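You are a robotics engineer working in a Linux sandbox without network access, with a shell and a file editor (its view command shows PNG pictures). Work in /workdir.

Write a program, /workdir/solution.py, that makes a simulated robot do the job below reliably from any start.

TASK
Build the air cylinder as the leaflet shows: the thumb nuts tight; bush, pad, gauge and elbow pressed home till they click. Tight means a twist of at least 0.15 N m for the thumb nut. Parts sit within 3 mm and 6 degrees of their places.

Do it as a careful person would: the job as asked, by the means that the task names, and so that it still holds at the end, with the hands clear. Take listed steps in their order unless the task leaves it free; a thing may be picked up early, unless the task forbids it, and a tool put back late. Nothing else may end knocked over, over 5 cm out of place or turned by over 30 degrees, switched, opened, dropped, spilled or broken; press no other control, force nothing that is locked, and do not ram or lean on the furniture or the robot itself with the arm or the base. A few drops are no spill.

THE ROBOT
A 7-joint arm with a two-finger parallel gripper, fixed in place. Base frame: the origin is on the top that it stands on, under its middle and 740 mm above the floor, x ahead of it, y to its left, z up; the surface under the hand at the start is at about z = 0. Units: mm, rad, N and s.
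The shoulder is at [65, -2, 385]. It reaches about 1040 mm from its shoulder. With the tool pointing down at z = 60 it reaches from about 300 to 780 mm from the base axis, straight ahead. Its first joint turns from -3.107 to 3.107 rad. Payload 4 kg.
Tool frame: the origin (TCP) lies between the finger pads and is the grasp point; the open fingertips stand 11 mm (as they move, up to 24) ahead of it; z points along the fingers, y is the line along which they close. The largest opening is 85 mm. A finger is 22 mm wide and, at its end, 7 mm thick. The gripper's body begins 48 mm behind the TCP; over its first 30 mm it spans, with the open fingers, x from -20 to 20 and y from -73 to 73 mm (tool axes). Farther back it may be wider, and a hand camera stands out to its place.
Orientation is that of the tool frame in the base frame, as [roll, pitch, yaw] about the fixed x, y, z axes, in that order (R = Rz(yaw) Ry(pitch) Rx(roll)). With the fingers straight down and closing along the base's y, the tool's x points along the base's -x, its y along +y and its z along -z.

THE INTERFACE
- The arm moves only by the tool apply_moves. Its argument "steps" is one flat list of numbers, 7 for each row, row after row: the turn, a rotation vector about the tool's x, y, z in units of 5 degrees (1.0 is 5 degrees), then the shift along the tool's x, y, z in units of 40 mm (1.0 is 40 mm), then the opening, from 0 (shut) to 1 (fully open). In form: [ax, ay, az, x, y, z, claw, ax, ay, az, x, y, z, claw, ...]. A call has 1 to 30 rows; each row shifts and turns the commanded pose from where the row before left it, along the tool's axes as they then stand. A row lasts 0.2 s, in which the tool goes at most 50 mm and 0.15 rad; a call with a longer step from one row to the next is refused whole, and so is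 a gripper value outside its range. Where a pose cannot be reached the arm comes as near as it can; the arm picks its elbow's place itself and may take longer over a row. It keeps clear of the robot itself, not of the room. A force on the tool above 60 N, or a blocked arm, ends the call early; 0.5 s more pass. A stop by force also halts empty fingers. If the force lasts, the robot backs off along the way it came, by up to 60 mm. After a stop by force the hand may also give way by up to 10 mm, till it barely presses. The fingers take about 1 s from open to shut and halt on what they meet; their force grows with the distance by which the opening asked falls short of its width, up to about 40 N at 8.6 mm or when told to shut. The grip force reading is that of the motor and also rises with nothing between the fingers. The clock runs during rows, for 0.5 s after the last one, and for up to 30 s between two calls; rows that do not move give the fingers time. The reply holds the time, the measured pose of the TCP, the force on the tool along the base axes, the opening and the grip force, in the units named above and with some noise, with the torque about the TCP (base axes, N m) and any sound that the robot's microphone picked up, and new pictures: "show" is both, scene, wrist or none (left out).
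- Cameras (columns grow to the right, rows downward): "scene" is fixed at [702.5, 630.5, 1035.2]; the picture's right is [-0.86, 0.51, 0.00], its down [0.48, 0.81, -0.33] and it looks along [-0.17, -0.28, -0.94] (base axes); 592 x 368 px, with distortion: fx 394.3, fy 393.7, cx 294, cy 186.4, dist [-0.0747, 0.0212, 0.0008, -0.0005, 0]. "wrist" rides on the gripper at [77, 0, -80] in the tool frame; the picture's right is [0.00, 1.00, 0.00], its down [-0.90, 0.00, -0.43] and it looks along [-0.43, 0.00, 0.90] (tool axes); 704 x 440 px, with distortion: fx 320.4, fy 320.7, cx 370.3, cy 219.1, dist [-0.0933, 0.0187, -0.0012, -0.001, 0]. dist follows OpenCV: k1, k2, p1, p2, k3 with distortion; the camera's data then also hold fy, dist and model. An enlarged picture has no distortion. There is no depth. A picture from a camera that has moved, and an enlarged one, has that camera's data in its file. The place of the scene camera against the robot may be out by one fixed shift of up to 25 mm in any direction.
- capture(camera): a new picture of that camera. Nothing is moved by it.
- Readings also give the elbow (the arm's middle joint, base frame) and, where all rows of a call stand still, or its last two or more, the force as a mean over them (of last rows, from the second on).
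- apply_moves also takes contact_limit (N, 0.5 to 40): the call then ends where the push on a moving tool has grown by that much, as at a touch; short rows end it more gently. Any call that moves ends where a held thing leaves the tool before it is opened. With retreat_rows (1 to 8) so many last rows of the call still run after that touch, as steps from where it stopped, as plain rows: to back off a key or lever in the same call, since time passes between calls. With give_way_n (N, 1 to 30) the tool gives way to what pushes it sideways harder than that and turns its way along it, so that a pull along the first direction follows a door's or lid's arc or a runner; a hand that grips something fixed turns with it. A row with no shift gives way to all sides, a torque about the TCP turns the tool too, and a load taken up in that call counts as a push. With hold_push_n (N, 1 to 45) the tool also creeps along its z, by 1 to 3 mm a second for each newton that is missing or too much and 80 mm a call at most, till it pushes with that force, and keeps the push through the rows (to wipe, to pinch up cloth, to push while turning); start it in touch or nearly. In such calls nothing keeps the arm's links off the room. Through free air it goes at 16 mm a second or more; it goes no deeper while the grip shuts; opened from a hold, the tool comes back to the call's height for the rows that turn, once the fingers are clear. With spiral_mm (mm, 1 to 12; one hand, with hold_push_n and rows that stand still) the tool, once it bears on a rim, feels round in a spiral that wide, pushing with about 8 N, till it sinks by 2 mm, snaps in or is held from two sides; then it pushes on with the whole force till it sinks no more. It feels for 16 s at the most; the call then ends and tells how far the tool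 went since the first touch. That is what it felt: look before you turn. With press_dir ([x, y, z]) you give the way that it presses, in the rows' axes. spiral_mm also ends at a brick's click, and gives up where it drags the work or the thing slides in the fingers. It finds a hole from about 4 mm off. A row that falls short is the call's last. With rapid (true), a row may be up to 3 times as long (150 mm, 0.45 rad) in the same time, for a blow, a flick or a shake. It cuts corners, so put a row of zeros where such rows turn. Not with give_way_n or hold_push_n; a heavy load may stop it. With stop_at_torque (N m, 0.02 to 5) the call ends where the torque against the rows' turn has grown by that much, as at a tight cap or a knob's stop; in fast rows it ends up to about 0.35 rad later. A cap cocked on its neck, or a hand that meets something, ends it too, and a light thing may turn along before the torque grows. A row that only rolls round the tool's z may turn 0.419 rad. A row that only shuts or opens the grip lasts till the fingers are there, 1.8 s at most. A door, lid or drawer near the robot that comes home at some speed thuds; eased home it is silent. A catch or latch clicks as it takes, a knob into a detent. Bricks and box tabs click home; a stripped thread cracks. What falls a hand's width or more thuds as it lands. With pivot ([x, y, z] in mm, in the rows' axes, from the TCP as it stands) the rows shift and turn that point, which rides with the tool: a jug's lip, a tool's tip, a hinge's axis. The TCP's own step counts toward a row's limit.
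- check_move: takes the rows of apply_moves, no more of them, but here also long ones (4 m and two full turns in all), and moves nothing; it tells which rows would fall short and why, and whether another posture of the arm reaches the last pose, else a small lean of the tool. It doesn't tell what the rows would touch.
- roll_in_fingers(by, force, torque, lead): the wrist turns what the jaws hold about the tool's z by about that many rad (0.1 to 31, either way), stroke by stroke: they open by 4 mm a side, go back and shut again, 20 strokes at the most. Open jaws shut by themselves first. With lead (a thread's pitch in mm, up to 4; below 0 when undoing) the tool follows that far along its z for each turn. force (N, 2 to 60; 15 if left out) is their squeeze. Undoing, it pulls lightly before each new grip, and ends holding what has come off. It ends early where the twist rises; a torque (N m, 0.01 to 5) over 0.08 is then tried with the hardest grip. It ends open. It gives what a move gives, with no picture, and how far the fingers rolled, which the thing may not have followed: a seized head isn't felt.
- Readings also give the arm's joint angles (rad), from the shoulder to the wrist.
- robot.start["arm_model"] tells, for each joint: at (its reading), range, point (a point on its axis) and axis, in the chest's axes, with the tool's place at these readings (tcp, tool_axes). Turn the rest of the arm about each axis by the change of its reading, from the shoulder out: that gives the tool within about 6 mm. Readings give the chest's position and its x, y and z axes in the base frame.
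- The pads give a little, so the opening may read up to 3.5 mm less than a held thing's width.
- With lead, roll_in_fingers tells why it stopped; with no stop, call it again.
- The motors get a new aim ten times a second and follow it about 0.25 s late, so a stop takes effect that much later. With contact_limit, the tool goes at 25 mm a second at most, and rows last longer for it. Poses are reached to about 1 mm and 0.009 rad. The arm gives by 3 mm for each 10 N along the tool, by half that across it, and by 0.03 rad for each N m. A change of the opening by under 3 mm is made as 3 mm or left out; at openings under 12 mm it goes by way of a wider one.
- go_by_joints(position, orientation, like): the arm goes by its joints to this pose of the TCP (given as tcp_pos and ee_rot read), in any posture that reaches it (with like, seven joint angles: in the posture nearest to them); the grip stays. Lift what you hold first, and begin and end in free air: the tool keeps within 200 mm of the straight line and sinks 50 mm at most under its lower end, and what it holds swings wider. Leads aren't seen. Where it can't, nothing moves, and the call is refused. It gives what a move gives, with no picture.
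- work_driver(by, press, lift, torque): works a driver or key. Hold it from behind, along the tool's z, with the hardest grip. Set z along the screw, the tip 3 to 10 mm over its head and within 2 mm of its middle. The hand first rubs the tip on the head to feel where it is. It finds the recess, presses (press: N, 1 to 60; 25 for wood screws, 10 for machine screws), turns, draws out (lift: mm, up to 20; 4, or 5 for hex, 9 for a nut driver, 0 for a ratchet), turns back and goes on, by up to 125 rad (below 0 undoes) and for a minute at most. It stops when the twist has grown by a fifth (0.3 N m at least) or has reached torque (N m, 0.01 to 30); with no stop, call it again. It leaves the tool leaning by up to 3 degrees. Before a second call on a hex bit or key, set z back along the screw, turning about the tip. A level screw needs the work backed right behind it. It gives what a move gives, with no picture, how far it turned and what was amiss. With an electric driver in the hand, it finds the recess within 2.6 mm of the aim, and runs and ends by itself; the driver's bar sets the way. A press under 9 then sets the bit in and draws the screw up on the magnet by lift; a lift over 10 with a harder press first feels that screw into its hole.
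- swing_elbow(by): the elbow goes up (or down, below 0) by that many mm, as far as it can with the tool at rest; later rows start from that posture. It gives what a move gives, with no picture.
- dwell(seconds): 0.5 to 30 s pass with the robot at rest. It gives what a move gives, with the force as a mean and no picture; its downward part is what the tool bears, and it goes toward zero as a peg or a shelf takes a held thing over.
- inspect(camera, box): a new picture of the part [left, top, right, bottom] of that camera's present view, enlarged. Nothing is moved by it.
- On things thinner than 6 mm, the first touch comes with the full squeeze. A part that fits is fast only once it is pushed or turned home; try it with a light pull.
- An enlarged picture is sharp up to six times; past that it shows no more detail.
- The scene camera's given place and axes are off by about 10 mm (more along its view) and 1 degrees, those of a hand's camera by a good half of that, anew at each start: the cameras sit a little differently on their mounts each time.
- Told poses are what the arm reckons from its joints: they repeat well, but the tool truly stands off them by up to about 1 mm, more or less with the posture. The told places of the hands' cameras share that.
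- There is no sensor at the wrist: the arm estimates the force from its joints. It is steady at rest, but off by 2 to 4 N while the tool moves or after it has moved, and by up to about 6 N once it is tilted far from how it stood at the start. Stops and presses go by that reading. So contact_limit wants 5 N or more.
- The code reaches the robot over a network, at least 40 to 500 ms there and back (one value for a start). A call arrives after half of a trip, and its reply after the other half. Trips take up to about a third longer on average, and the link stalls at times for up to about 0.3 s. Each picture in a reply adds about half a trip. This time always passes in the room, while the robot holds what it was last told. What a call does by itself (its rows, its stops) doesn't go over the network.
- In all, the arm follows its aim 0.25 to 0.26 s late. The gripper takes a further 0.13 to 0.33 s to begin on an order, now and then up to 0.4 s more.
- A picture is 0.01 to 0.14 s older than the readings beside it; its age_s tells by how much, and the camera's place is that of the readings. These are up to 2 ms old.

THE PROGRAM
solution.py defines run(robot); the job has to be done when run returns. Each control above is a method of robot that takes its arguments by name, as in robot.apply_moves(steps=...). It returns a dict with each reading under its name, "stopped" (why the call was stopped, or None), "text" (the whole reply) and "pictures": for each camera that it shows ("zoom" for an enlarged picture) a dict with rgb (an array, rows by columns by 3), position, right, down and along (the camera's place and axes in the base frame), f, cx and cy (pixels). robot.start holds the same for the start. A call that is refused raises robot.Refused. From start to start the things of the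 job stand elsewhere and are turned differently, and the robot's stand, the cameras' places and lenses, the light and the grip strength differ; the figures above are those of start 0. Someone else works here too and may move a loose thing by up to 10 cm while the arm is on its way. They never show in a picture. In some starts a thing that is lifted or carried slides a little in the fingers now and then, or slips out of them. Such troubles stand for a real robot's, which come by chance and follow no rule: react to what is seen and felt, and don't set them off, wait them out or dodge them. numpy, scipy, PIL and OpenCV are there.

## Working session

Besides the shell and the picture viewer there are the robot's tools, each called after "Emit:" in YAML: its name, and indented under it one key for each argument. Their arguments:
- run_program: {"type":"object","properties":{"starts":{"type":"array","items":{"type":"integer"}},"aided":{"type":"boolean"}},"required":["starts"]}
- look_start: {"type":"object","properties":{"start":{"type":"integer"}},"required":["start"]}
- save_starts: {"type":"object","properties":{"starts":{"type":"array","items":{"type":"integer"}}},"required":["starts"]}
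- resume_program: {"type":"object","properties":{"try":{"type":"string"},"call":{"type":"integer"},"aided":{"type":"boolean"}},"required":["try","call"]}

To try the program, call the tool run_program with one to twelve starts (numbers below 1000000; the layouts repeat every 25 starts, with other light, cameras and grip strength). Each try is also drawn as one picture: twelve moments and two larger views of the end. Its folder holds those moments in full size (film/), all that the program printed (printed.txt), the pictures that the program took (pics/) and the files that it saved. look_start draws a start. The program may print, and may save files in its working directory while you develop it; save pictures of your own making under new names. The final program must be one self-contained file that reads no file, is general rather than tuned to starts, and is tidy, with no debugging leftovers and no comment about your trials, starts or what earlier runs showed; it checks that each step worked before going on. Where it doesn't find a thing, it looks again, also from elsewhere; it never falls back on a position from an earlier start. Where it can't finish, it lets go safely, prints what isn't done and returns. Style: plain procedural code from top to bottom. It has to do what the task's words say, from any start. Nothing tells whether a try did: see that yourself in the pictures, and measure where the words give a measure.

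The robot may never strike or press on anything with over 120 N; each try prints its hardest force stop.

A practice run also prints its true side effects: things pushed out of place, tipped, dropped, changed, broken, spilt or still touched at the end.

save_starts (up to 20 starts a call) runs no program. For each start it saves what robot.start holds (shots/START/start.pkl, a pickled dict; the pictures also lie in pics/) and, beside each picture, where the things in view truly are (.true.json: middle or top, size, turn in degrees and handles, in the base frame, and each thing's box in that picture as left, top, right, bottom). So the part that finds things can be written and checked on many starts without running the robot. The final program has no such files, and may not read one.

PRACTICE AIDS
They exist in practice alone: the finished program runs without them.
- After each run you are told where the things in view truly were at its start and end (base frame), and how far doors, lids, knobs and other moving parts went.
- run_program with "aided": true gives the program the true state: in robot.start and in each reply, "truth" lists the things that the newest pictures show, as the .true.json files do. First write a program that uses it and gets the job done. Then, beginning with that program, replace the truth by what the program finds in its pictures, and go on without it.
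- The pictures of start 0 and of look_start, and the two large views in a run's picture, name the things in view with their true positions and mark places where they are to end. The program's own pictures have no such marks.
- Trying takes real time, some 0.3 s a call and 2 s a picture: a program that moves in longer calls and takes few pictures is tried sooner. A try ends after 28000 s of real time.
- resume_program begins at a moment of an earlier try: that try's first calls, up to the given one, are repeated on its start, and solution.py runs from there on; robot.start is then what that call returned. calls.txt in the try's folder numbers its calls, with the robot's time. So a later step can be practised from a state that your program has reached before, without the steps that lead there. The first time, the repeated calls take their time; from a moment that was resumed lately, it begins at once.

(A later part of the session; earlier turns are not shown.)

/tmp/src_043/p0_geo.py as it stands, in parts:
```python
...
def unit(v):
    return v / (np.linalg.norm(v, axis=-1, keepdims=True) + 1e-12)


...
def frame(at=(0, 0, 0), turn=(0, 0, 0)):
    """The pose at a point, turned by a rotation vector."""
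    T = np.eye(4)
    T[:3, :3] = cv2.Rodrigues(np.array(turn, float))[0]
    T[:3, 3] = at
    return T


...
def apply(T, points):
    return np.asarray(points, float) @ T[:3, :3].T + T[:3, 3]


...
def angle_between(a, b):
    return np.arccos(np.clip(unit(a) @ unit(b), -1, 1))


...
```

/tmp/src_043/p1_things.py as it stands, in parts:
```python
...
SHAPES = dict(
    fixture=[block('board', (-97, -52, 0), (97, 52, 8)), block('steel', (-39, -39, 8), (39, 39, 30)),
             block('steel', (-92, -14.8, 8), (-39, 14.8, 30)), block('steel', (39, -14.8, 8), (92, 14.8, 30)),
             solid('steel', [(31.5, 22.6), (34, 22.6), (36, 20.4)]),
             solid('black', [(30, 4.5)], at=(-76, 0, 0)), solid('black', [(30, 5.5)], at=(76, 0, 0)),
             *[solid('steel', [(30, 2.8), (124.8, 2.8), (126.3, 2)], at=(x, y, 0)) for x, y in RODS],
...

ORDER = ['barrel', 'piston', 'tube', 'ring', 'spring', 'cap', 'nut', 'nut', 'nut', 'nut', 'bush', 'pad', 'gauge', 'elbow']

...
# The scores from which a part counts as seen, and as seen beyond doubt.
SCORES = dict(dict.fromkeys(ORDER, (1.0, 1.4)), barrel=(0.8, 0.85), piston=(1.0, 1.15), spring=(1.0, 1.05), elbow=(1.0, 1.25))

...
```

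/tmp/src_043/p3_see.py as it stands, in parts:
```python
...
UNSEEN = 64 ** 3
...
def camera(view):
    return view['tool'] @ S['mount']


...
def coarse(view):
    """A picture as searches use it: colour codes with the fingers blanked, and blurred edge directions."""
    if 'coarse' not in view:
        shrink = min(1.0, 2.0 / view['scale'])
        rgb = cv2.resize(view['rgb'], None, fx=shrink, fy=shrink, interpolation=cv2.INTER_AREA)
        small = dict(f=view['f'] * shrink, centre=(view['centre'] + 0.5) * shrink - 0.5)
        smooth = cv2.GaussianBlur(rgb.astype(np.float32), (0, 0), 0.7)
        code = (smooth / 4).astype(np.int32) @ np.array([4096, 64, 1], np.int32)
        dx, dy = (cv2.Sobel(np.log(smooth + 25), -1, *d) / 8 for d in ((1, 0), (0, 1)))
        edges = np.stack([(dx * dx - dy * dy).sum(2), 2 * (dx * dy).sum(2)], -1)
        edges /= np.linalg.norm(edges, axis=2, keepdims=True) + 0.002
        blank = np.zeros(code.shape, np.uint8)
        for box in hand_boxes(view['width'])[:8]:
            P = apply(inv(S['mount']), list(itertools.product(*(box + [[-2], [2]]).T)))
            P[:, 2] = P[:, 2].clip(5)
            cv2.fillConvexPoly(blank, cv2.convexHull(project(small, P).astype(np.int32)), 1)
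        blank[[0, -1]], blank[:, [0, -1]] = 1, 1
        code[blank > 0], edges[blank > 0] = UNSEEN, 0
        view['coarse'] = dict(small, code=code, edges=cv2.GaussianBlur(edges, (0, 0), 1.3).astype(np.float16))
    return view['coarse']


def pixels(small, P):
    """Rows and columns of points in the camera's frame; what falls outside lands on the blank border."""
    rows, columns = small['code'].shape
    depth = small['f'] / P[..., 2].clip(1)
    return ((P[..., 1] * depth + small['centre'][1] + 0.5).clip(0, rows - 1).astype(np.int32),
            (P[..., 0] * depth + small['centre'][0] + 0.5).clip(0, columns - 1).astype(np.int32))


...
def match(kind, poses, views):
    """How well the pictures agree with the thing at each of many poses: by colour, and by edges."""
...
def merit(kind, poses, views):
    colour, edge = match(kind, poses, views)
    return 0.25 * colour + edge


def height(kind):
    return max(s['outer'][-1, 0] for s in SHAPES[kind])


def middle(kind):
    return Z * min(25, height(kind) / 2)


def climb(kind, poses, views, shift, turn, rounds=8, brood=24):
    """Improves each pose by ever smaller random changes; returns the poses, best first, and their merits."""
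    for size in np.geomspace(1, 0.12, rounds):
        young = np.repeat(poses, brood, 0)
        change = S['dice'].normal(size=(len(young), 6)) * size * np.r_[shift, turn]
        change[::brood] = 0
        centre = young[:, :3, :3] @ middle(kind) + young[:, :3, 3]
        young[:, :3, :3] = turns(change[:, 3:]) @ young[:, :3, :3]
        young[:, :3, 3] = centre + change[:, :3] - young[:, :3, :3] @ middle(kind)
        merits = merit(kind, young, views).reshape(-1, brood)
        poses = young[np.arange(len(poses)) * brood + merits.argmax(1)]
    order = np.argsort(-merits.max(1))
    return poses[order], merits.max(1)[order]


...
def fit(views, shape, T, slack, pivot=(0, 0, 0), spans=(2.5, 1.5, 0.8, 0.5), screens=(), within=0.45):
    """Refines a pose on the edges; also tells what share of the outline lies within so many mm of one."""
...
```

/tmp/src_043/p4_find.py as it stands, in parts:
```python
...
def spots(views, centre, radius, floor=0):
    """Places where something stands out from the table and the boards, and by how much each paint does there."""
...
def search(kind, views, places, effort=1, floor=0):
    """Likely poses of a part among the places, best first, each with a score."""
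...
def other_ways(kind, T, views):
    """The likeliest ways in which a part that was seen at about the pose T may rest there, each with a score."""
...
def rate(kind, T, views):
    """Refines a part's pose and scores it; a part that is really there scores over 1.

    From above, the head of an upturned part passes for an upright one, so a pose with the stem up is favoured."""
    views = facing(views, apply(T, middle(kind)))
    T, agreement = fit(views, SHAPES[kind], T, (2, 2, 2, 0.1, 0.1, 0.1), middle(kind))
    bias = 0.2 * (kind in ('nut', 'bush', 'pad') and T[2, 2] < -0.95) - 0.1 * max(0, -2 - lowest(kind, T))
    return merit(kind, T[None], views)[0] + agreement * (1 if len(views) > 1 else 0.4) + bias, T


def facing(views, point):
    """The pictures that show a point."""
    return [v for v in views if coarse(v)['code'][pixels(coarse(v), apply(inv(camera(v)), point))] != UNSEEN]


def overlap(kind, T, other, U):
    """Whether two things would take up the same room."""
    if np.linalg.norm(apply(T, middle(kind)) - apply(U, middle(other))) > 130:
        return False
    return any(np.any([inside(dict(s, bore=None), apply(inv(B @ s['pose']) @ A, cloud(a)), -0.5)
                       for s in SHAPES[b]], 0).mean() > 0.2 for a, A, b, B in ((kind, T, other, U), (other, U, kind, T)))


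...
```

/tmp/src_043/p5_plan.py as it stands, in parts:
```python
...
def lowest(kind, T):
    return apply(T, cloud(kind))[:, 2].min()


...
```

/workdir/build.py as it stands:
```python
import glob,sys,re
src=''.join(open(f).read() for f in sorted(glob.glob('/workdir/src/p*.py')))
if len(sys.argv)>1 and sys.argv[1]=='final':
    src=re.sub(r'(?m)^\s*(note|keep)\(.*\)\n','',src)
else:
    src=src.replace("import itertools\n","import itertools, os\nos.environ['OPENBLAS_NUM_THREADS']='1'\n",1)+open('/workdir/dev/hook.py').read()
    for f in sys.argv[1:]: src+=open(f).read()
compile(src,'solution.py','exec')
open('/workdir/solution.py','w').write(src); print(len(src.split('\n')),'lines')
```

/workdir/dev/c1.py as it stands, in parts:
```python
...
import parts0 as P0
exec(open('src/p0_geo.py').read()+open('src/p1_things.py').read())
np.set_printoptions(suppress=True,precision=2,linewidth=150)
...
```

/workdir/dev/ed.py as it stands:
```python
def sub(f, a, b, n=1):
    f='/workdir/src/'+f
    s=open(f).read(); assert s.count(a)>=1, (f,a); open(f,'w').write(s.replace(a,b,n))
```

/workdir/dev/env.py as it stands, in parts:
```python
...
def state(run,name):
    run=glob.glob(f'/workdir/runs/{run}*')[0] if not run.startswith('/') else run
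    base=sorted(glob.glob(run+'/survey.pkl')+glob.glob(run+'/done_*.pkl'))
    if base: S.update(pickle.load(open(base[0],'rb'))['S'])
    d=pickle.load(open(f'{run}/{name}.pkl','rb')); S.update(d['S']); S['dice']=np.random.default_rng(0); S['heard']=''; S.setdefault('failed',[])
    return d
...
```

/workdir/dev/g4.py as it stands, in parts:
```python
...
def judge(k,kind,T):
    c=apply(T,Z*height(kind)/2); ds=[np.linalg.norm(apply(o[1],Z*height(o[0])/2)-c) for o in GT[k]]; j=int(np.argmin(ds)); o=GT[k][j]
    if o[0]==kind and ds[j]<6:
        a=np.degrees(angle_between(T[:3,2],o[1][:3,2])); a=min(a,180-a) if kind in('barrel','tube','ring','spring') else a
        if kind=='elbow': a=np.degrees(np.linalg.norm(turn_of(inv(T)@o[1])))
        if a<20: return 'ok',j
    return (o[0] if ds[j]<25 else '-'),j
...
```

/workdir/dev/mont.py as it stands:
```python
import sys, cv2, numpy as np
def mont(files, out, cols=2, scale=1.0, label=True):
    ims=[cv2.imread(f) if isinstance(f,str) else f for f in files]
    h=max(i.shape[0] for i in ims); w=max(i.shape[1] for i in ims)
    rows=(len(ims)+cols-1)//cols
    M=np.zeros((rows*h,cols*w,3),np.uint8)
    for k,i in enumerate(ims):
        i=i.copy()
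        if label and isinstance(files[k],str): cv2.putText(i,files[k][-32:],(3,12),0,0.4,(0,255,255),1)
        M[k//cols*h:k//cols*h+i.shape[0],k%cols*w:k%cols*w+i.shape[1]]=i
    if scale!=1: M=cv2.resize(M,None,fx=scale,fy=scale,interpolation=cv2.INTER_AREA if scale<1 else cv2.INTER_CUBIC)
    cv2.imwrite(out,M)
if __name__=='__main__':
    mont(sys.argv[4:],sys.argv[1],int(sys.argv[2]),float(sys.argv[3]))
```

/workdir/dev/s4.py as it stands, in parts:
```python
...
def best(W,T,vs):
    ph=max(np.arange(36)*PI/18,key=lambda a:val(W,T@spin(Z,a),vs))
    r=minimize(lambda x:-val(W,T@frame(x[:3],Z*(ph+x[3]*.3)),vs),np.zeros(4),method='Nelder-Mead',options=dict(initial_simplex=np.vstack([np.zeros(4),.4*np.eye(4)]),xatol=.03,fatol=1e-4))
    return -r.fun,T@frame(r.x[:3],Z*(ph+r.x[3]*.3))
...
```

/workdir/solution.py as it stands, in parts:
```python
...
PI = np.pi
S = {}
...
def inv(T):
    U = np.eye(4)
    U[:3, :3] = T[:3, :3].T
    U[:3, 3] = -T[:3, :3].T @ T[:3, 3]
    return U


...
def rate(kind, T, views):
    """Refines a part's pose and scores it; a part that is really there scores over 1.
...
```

View /tmp/p.png

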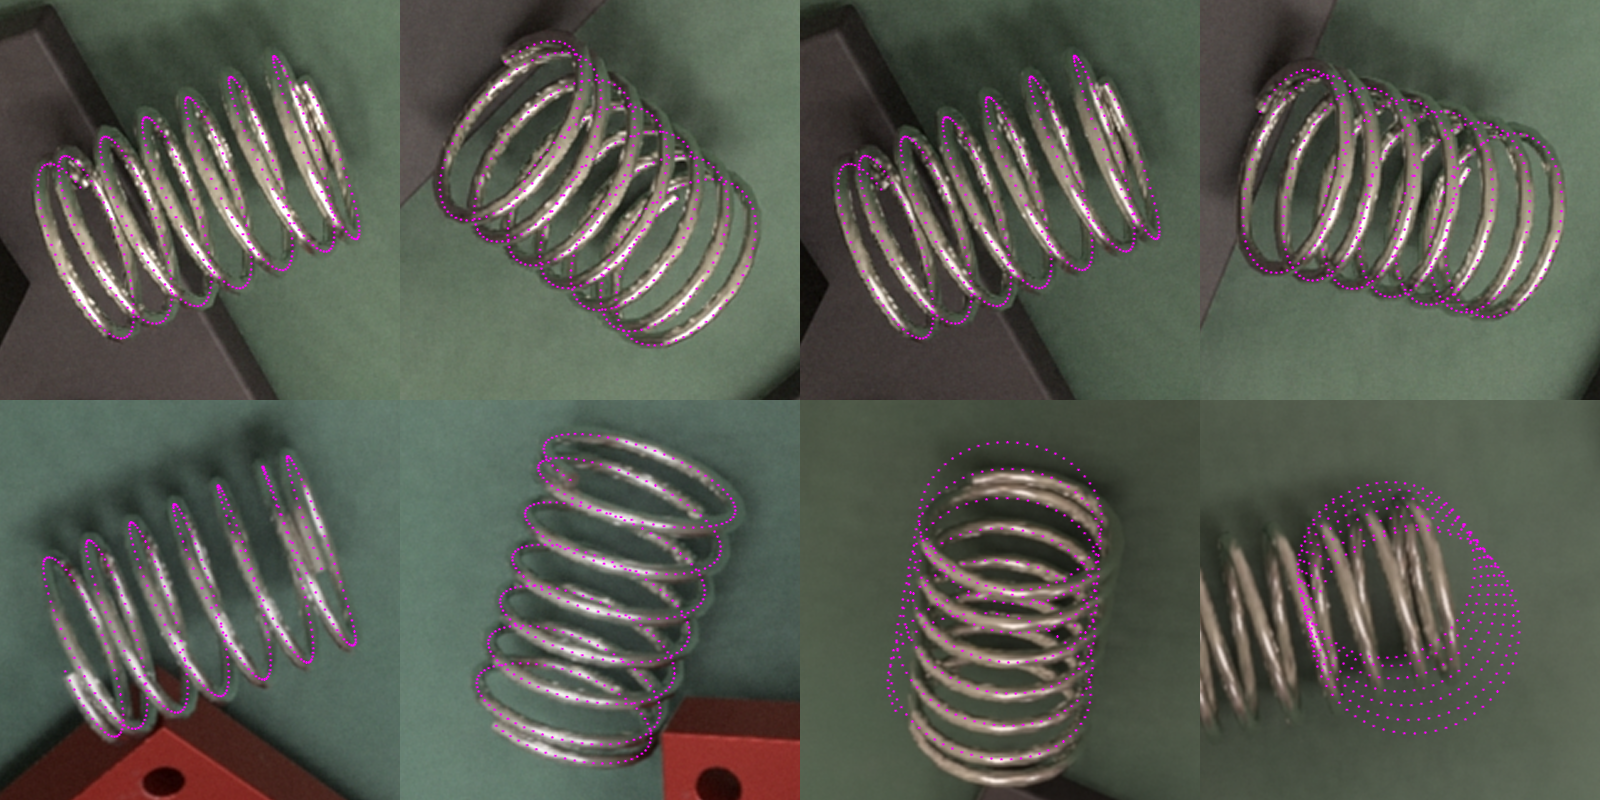

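```bash
cd /workdir; cat > /tmp/e.py <<'E'
exec(open('/workdir/dev/ed.py').read())
sub('p1_things.py', """ORDER = ['barrel',""", """# Points along the spring's wire: seven turns, flattened at both ends.
WINDING = np.linspace(-3.5, 3.5, 150)
COIL = np.c_[14.9 * np.cos(2 * PI * WINDING), 14.9 * np.sin(2 * PI * WINDING),
             np.interp(WINDING, (-3.5, -2.75, 2.75, 3.5), (1.3, 1.7, 41.1, 41.5))]

ORDER = ['barrel',""")
sub('p3_see.py', '''"""A picture as searches use it: colour codes with the fingers blanked, and blurred edge directions."""''',
 '''"""A picture as searches use it, with the fingers blanked: colour codes, blurred edge directions and bright lines."""''')
sub('p3_see.py', """        blank = np.zeros(code.shape, np.uint8)
""", """        red = np.log(smooth[..., 0] + 10)
        lines = (red - cv2.GaussianBlur(red, (0, 0), 2 * view['scale'] * shrink)).clip(-0.25, 0.25)
        blank = np.zeros(code.shape, np.uint8)
""")
sub('p3_see.py', """        code[blank > 0], edges[blank > 0] = UNSEEN, 0
        view['coarse'] = dict(small, code=code, edges=cv2.GaussianBlur(edges, (0, 0), 1.3).astype(np.float16))
""", """        code[blank > 0], edges[blank > 0], lines[blank > 0] = UNSEEN, 0, 0
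        view['coarse'] = dict(small, code=code, lines=lines, edges=cv2.GaussianBlur(edges, (0, 0), 1.3).astype(np.float16))
""")
sub('p3_see.py', """def height(kind):""", '''def gleam(kind, poses, views):
    """How well bright lines in the pictures follow the spring's wire at each of many poses."""
    total, weight = np.zeros((2, len(poses)))
    for view in views:
        small, C = coarse(view), inv(camera(view)) @ poses
        wire = pixels(small, COIL @ C[:, :3, :3].transpose(0, 2, 1) + C[:, None, :3, 3])
        total += small['lines'][wire].mean(1)
        weight += (small['code'][wire] != UNSEEN).mean(1)
    return 8 * total / (weight + 0.4)


def height(kind):''')
sub('p3_see.py', "rounds=8, brood=24):", "rounds=8, brood=24, judge=merit):")
sub('p3_see.py', "merits = merit(kind, young, views)", "merits = judge(kind, young, views)")
sub('p4_find.py', """    bias = 0.2 * (kind in""", """    if kind == 'spring':
        poses = np.array([T @ frame(shift * Z, turn * Z) for shift in np.arange(-6, 7, 1.5) for turn in np.arange(12) * PI / 6])
        poses = poses[np.argsort(-gleam(kind, poses, views))[:8]]
        T, agreement = (best[0] for best in climb(kind, poses, views, [1.5] * 3, [0.1] * 3, judge=gleam))
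    bias = 0.2 * (kind in""")
E
python3 /tmp/e.py; cat > dev/s6.py <<'E'
exec(open('/workdir/dev/env.py').read())
def keep(*a,**k): pass
_D=dict(calls=0)
def show(found,views,n=5):
    for sc,T in found[:n]:
        v=facing(views,apply(T,middle('spring')))
        print('   ',round(sc,2),apply(T,middle('spring')).round(1),np.degrees(angle_between(T[:3,2],Z)).round(),'low %.1f'%lowest('spring',T),'col/edge',np.array(match('spring',T[None],v)).ravel(),'gleam',gleam('spring',T[None],v),'agree %.2f'%fit(v,SHAPES['spring'],T,[1e-3]*6,spans=(.5,))[1],len(v))
for a in sys.argv[1:]:
    run,name=a.split(':'); d=state(run,name); views=d['views']
    for v in views: v.pop('coarse',None)
    t=time.time()
    if name=='survey':
        pl=spots(views, apply(S['fixture'], -200 * Y), 640); f=search('spring',views,pl)+search('spring',views,pl,3)
        f=[x for x in f if not any(overlap('spring',x[1],t_['kind'],t_['pose']) for t_ in S['things'] if t_['kind']!='spring')]
    else:
        v=views[0]; rays=[(camera(v)[:3,3],camera(v)[:3,:3]@unit(np.r_[np.array(v['rgb'].shape[1::-1])/2-v['centre'],v['f']])) for v in views]
        P=np.mean([o+r*(15-o[2])/r[2] for o,r in rays],0); rad=170 if v['scale']<2 else 52
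        f=search('spring',views,spots(views,P,rad),3)
        f=[x for x in f if not any(overlap('spring',x[1],t_['kind'],t_['pose']) for t_ in S['things'] if t_['kind']!='spring')]
        for sc,T in f[:2]:
            if sc>.6: f+=other_ways('spring',T,views)
    f.sort(key=lambda x:-x[0]); g=[]
    for x in f:
        if all(np.linalg.norm(apply(x[1],middle('spring'))-apply(y[1],middle('spring')))>4 for y in g): g.append(x)
    print(a,'%.1fs'%(time.time()-t)); show(g,views,4)
E
python3 dev/s6.py 043_start324:survey 043_start324:locate165 043_start324:locate214 043_start334:locate179 043_start334:locate183 043_start334:locate306 043_start334:locate314 042_start317:locate265 043_start332:locate224 043_start332:locate228 036_start221:locate304 039_start250:locate284 043_start334:locate162
```

```text
043_start324:survey 4.6s
    1.12 [379.2 183.3  17.9] 90.0 low 1.9 col/edge [0.94 0.3 ] gleam [0.59] agree 0.50 6
    0.86 [453.3 509.8  20.3] 113.0 low -1.7 col/edge [1.36 0.23] gleam [0.28] agree 0.44 3
    0.82 [225.7 504.1  24.8] 114.0 low 2.6 col/edge [1.4  0.13] gleam [0.34] agree 0.29 3
    0.66 [619.3 513.5  26.5] 12.0 low 4.2 col/edge [1.18 0.14] gleam [0.23] agree 0.21 3
043_start324:locate165 1.3s
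    0.85 [461.  515.1  21.6] 87.0 low 4.7 col/edge [0.87 0.25] gleam [0.38] agree 0.29 2
    0.82 [461.3 514.6  30. ] 94.0 low 12.9 col/edge [0.95 0.21] gleam [0.38] agree 0.20 2
    0.79 [398.7 515.9  28.2] 79.0 low 9.1 col/edge [0.99 0.13] gleam [0.42] agree 0.22 2
    0.78 [400.8 512.8  22.4] 91.0 low 6.3 col/edge [0.72 0.19] gleam [0.42] agree 0.23 2
043_start324:locate214 1.4s
    0.28 [975.7 712.4  22.7] 121.0 low -0.8 col/edge [0.78 0.06] gleam [0.03] agree 0.12 4
    0.28 [997.  695.6  40.8] 148.0 low 15.3 col/edge [0.87 0.02] gleam [0.03] agree 0.06 4
    0.26 [890.6 703.   24.6] 36.0 low 0.0 col/edge [0.84 0.02] gleam [0.03] agree 0.08 4
    0.25 [984.4 704.7  23.9] 91.0 low 7.6 col/edge [0.72 0.03] gleam [0.04] agree 0.07 4
043_start334:locate179 1.1s
    0.81 [ 389.8 -183.    14.8] 91.0 low -1.4 col/edge [1.12 0.25] gleam [0.69] agree 0.54 1
    0.76 [ 395.2 -188.4   22. ] 91.0 low 5.8 col/edge [0.93 0.26] gleam [0.66] agree 0.48 1
    0.72 [ 397.6 -191.1   24.8] 90.0 low 9.0 col/edge [0.93 0.23] gleam [0.63] agree 0.40 1
043_start334:locate183 1.0s
    0.83 [ 389.6 -184.    13.8] 89.0 low -2.3 col/edge [1.29 0.25] gleam [0.73] agree 0.40 1
    0.79 [ 393.  -185.9   17.9] 90.0 low 1.9 col/edge [1.12 0.22] gleam [0.73] agree 0.41 1
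    0.75 [ 398.5 -187.2   22.4] 13.0 low 0.1 col/edge [1.1  0.23] gleam [0.61] agree 0.29 1
    0.61 [ 399.3 -187.1   26.8] 10.0 low 5.0 col/edge [1.09 0.16] gleam [0.46] agree 0.22 1
043_start334:locate306 1.0s
    0.66 [377.1 366.7  17.5] 82.0 low -0.7 col/edge [1.17 0.19] gleam [0.18] agree 0.33 2
    0.58 [377.9 366.5  22. ] 78.0 low 2.7 col/edge [0.96 0.17] gleam [0.17] agree 0.24 2
    0.56 [371.6 355.1  14.7] 82.0 low -3.4 col/edge [1.17 0.13] gleam [0.27] agree 0.24 2
    0.56 [316.1 398.2  22.3] 99.0 low 3.5 col/edge [0.77 0.01] gleam [0.35] agree 0.22 2
043_start334:locate314 1.9s
    0.67 [276.  420.3  20.6] 115.0 low -1.8 col/edge [0.87 0.18] gleam [0.28] agree 0.37 2
    0.6 [457.  445.2  19.8] 110.0 low -1.6 col/edge [1.12 0.15] gleam [0.17] agree 0.36 2
    0.59 [278.2 419.5  16.9] 93.0 low 0.2 col/edge [0.68 0.17] gleam [0.25] agree 0.28 2
    0.53 [276.5 425.   19. ] 92.0 low 2.3 col/edge [0.7  0.16] gleam [0.19] agree 0.30 2
042_start317:locate265 1.0s
    1.34 [ 49.8 378.9  21.4] 75.0 low 1.3 col/edge [0.95 0.31] gleam [0.8] agree 0.58 2
    0.88 [ 54.2 379.   20.8] 76.0 low 1.1 col/edge [0.56 0.16] gleam [0.58] agree 0.39 2
    0.62 [ 47.9 384.7  26.8] 54.0 low 3.3 col/edge [0.42 0.19] gleam [0.32] agree 0.40 2
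    0.59 [ 43.4 376.8  22.3] 91.0 low 6.2 col/edge [0.67 0.13] gleam [0.3] agree 0.42 2
043_start332:locate224 1.2s
    1.23 [ 454.7 -286.9   15.4] 89.0 low -0.9 col/edge [1.   0.24] gleam [0.74] agree 0.38 2
    0.04 [ 459.  -284.4   16.9] 9.0 low -4.7 col/edge [0.33 0.06] gleam [0.17] agree 0.24 2
    -0.03 [ 458.4 -291.1   14.2] 2.0 low -5.8 col/edge [0.41 0.11] gleam [0.14] agree 0.32 2
    -0.48 [ 459.1 -286.3   12. ] 14.0 low -10.6 col/edge [0.49 0.08] gleam [0.18] agree 0.30 2
043_start332:locate228 0.8s
    1.31 [ 454.1 -288.2   16. ] 91.0 low -0.2 col/edge [0.58 0.32] gleam [0.84] agree 0.54 2
    0.29 [ 454.8 -291.3   20. ] 8.0 low -1.6 col/edge [-0.04  0.12] gleam [0.18] agree 0.38 2
    -0.07 [ 457.4 -291.5   15.7] 4.0 low -4.8 col/edge [-0.25  0.12] gleam [0.16] agree 0.39 2Traceback (most recent call last):
  File "/workdir/dev/s6.py", line 18, in <module>
    f=search('spring',views,spots(views,P,rad),3)
                            ~~~~~^^^^^^^^^^^^^
  File "/workdir/src/p4_find.py", line 150, in spots
    odds, count = paint_odds(points, views)
                  ~~~~~~~~~~^^^^^^^^^^^^^^^
  File "/workdir/src/p4_find.py", line 132, in paint_odds
    total[:, k] += S['odds'][:, code[k]]
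ValueError: operands could not be broadcast together with shapes (12,654) (11,654) (12,654) 
```

```bash
cd /workdir; cat > /tmp/e.py <<'E'
exec(open('/workdir/dev/ed.py').read())
sub('p4_find.py', """    if kind == 'spring':
        poses = np.array([T @ frame(shift * Z, turn * Z) for shift in np.arange(-6, 7, 1.5) for turn in np.arange(12) * PI / 6])
""", """    if kind == 'spring' and abs(T[2, 2]) < 0.95:
        poses = np.array([T @ frame(by * Z, turn * Z) for by in np.arange(-6, 7, 1.5) for turn in np.arange(12) * PI / 6])
""")
sub('p4_find.py', """    From above, the head of an upturned part passes for an upright one, so a pose with the stem up is favoured.\"\"\"""",
"""    A spring on its side mirrors the table and shows few edges, so it is judged by the gleam on its wire.
    From above, the head of an upturned part passes for an upright one, so a pose with the stem up is favoured.\"\"\"""")
sub('p3_see.py', "return 8 * total", "return 10 * total")
sub('p1_things.py', "spring=(1.0, 1.05)", "spring=(1.0, 1.25)")
E
python3 /tmp/e.py; sed -i "s/    for v in views: v.pop('coarse',None)/    for v in views: v.pop('coarse',None)\n    if len(S['odds'])!=len(NAMES): learn_colours(state(run,'survey')['views']); o=S['odds']; state(run,name); S['odds']=o/" dev/s6.py
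(python3 dev/s6.py 043_start324:survey 036_start221:locate304 039_start250:locate284 043_start334:locate162 039_start250:locate377 039_start250:locate327 035_start24:survey 035_start24:locate166 035_start24:locate187 > /tmp/a.txt 2>&1 &
python3 dev/s6.py $(for i in 325 326 327 328 329 330 331 332 333 334 335; do echo 043_start$i:survey; done) > /tmp/b.txt 2>&1; wait); cat /tmp/a.txt; grep -A2 survey /tmp/b.txt | grep -v '^--'
```

```text
043_start324:survey 7.0s
    1.27 [379.2 183.3  17.9] 90.0 low 1.9 col/edge [0.94 0.3 ] gleam [0.73] agree 0.50 6
    0.93 [453.3 509.8  20.3] 113.0 low -1.7 col/edge [1.36 0.23] gleam [0.35] agree 0.44 3
    0.91 [242.3 502.8  27.3] 114.0 low 5.1 col/edge [1.12 0.23] gleam [0.4] agree 0.34 4
    0.91 [225.7 504.1  24.8] 114.0 low 2.6 col/edge [1.4  0.13] gleam [0.43] agree 0.29 3
036_start221:locate304 1.5s
    1.84 [600.2 -10.5  17.2] 90.0 low 1.3 col/edge [1.04 0.33] gleam [1.25] agree 0.53 2
    0.85 [603.9 -13.1  21. ] 9.0 low -0.8 col/edge [0.9  0.19] gleam [-0.07] agree 0.44 2
039_start250:locate284 1.2s
    1.8 [697.1 104.4  31.8] 1.0 low 12.0 col/edge [1.63 0.59] gleam [1.32] agree 0.78 2
    0.27 [695.2 108.4  19.5] 92.0 low 3.0 col/edge [-0.44  0.15] gleam [0.23] agree 0.27 2
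    0.23 [694.8 101.9  27.8] 111.0 low 6.1 col/edge [-0.26  0.06] gleam [0.24] agree 0.24 2
043_start334:locate162 1.8s
    1.6 [ 438.7 -194.8   21.5] 2.0 low 1.5 col/edge [1.7  0.47] gleam [0.95] agree 0.64 2
    0.82 [ 437.7 -190.    17.3] 100.0 low -1.8 col/edge [0.69 0.22] gleam [0.42] agree 0.44 2
    0.76 [ 439.6 -199.9   27.1] 101.0 low 7.7 col/edge [0.81 0.19] gleam [0.37] agree 0.39 2
    0.64 [ 434.9 -186.    17.6] 88.0 low 1.1 col/edge [0.64 0.11] gleam [0.37] agree 0.43 2
039_start250:locate377 1.9s
    1.7 [556.8  72.6  17.1] 90.0 low 1.2 col/edge [0.81 0.27] gleam [1.22] agree 0.56 2
    1.29 [554.9  71.9  11.5] 90.0 low -4.5 col/edge [0.5  0.24] gleam [1.17] agree 0.57 2
    0.76 [501.9  37.5  22.5] 79.0 low 3.6 col/edge [1.27 0.16] gleam [0.28] agree 0.22 2
    0.76 [561.2  71.7  30.8] 5.0 low 10.1 col/edge [0.71 0.06] gleam [0.28] agree 0.53 2
039_start250:locate327 2.1s
    1.08 [718.4  36.2  20.3] 102.0 low 0.6 col/edge [1.15 0.25] gleam [0.54] agree 0.47 2
    1.0 [713.2  40.7  14.5] 89.0 low -1.7 col/edge [1.27 0.12] gleam [0.56] agree 0.35 2
    0.83 [661.   42.9  28.9] 12.0 low 6.7 col/edge [1.12 0.14] gleam [0.22] agree 0.42 2
    0.77 [717.6  34.9  15.1] 102.0 low -4.4 col/edge [1.08 0.25] gleam [0.49] agree 0.37 2
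035_start24:survey 8.7s
    1.48 [381.  182.3  16.5] 91.0 low 0.5 col/edge [1.09 0.29] gleam [0.92] agree 0.45 6
    1.08 [462.2 507.4  26.2] 113.0 low 4.1 col/edge [1.25 0.26] gleam [0.5] agree 0.28 4
    1.05 [461.5 504.7  31.8] 114.0 low 9.6 col/edge [1.07 0.27] gleam [0.51] agree 0.34 4
    0.94 [433.9 506.2  26.9] 112.0 low 5.0 col/edge [1.03 0.26] gleam [0.42] agree 0.35 4
035_start24:locate166 2.2s
    1.41 [382.  182.8  16.7] 89.0 low 0.4 col/edge [0.44 0.28] gleam [1.02] agree 0.55 2
035_start24:locate187 1.6s
    1.46 [551.3  -8.4  17.1] 90.0 low 1.1 col/edge [0.57 0.31] gleam [1.] agree 0.61 2
    0.73 [557.1  -6.9  22.6] 101.0 low 3.5 col/edge [0.18 0.16] gleam [0.53] agree 0.38 2
    0.69 [553.4  -7.1  20.5] 6.0 low -0.7 col/edge [0.28 0.13] gleam [0.07] agree 0.49 2
043_start325:survey 6.9s
    1.5 [695.8 106.4  30.5] 0.0 low 10.7 col/edge [1.46 0.47] gleam [0.5] agree 0.68 2
    0.87 [675.9 151.1  23.3] 13.0 low 0.9 col/edge [0.63 0.41] gleam [0.2] agree 0.30 2
043_start326:survey 6.0s
    1.51 [221.4  97.5  21.1] 1.0 low 1.1 col/edge [1.88 0.39] gleam [0.42] agree 0.63 3
    1.04 [179.1 512.1  22.3] 67.0 low 0.6 col/edge [1.39 0.2 ] gleam [0.49] agree 0.33 4
043_start327:survey 7.1s
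    1.55 [860.  243.5  29.8] 2.0 low 9.7 col/edge [1.71 0.51] gleam [0.47] agree 0.59 6
    0.79 [350.  -44.9  27.2] 113.0 low 5.0 col/edge [1.23 0.17] gleam [0.31] agree 0.32 2
043_start328:survey 6.0s
    1.65 [ 672.4 -173.6   21.3] 1.0 low 1.5 col/edge [1.98 0.5 ] gleam [0.46] agree 0.63 4
    0.99 [145.3 270.4  23.3] 51.0 low -0.6 col/edge [1.14 0.25] gleam [0.46] agree 0.27 2
043_start329:survey 5.4s
    1.5 [438.1 431.9  22. ] 2.0 low 1.9 col/edge [1.96 0.45] gleam [0.7] agree 0.54 6
    0.93 [213.3 507.9  25.6] 115.0 low 3.2 col/edge [1.12 0.21] gleam [0.44] agree 0.41 4
043_start330:survey 3.5s
    1.64 [563.3 131.   20.4] 1.0 low 0.4 col/edge [2.02 0.47] gleam [0.65] agree 0.65 4
    1.47 [563.1 130.4  26.6] 178.0 low 5.1 col/edge [1.99 0.42] gleam [0.34] agree 0.55 4
043_start331:survey 3.1s
    1.58 [598.1  44.6  22. ] 1.0 low 2.3 col/edge [2.07 0.45] gleam [0.65] agree 0.61 5
    1.09 [526.7 -52.   26.4] 112.0 low 4.5 col/edge [1.22 0.26] gleam [0.53] agree 0.41 4
043_start332:survey 3.0s
    1.55 [ 495.1 -230.4   21.3] 1.0 low 1.5 col/edge [2.14 0.44] gleam [0.62] agree 0.57 4
    1.02 [526.2 193.3  23.9] 114.0 low 1.7 col/edge [1.59 0.2 ] gleam [0.42] agree 0.32 3
043_start333:survey 3.2s
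    1.56 [422.1 -11.8  29.6] 1.0 low 9.8 col/edge [1.65 0.47] gleam [0.89] agree 0.67 3
    1.02 [584.  124.6  26.6] 114.0 low 4.3 col/edge [1.4  0.22] gleam [0.45] agree 0.45 4
043_start334:survey 3.6s
    1.61 [ 438.8 -194.5   21.3] 1.0 low 1.4 col/edge [2.11 0.47] gleam [0.6] agree 0.60 5
    0.97 [661.7  54.2  25.3] 66.0 low 3.6 col/edge [1.24 0.28] gleam [0.37] agree 0.27 4
043_start335:survey 3.3s
    1.6 [297.  171.6  22.6] 1.0 low 2.9 col/edge [2.02 0.43] gleam [-0.16] agree 0.65 6
    1.0 [341.9 499.   24.6] 113.0 low 2.4 col/edge [1.36 0.19] gleam [0.47] agree 0.31 5
```

```bash
cd /workdir; cat > /tmp/t.py <<'E'
exec(open('/workdir/dev/env.py').read())
for run,P in (('043_start324',(453.3,509.8,20.3)),('035_start24',(462.2,507.4,26.2)),('043_start326',(179.1,512.1,22.3)),('043_start327',(350,-44.9,27.2)),('043_start328',(145.3,270.4,23.3)),('043_start329',(213.3,507.9,25.6)),('043_start331',(526.7,-52,26.4)),('043_start332',(526.2,193.3,23.9)),('043_start333',(584,124.6,26.6)),('043_start334',(661.7,54.2,25.3)),('043_start335',(341.9,499,24.6)),('043_start324',(927.2,706,22.5)),('043_start324',(554.9,-111.3,33.8)),('043_start334',(133.5,249.1,31.9)),('043_start334',(350.7,331.9,16.1))):
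    d=state(run,'survey'); print(run,apply(inv(S['fixture']),P))
E
python3 /tmp/t.py
```

```text
043_start324 [ 34.06 232.95  19.96]
035_start24 [ 41.22 230.81  26.63]
043_start326 [-190.56  235.55   22.63]
043_start327 [181.06 217.82  27.28]
043_start328 [-609.09   18.     23.48]
043_start329 [-206.64  231.93   25.63]
043_start331 [  3.66 224.86  26.53]
043_start332 [-184.63  231.38   24.07]
043_start333 [-194.8   223.48   26.99]
043_start334 [-89.98 229.51  25.39]
043_start335 [-27.73 222.03  24.77]
043_start324 [508.31 428.3   22.16]
043_start324 [ 134.55 -388.33   33.46]
043_start334 [-601.75   -5.16   31.99]
043_start334 [-506.3   206.78   16.19]
```

```bash
cd /workdir; cat > /tmp/e.py <<'E'
exec(open('/workdir/dev/ed.py').read())
sub('p1_things.py', "spring=(1.0, 1.25)", "spring=(1.1, 1.35)")
E
python3 /tmp/e.py
python3 build.py && python3 -c "import ast;ast.parse(open('solution.py').read())"; awk 'length>127' src/*.py
```

```text
2166 lines
            note('  at', score, thing['pose'][:3, 3], 'tilt', np.degrees(angle_between(T[:3, 2], Z)), 'low', lowest(kind, thing['pose']), 'moved', apply(T, Z * height(kind) / 2) - point)
    note('load', kind, first[1], second[1], 'shift', apply(T, pivot) - apply(grip, pivot), 'turn', np.degrees(turn_of(T @ inv(grip))), 'w', S['width'])
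        note('  turned', stroke, bool(_D['reply']['stopped']), _D['reply']['torque'][2], S['width'], _D['reply']['finger_force'])
                note('plan', move['to'], move.get('cost'), move.get('width'), [round(np.degrees(angle_between(move[k]['tool'][:3, 2], -Z))) for k in ('take', 'leave') if k in move], np.degrees(askew(thing['pose'], seat)))
```

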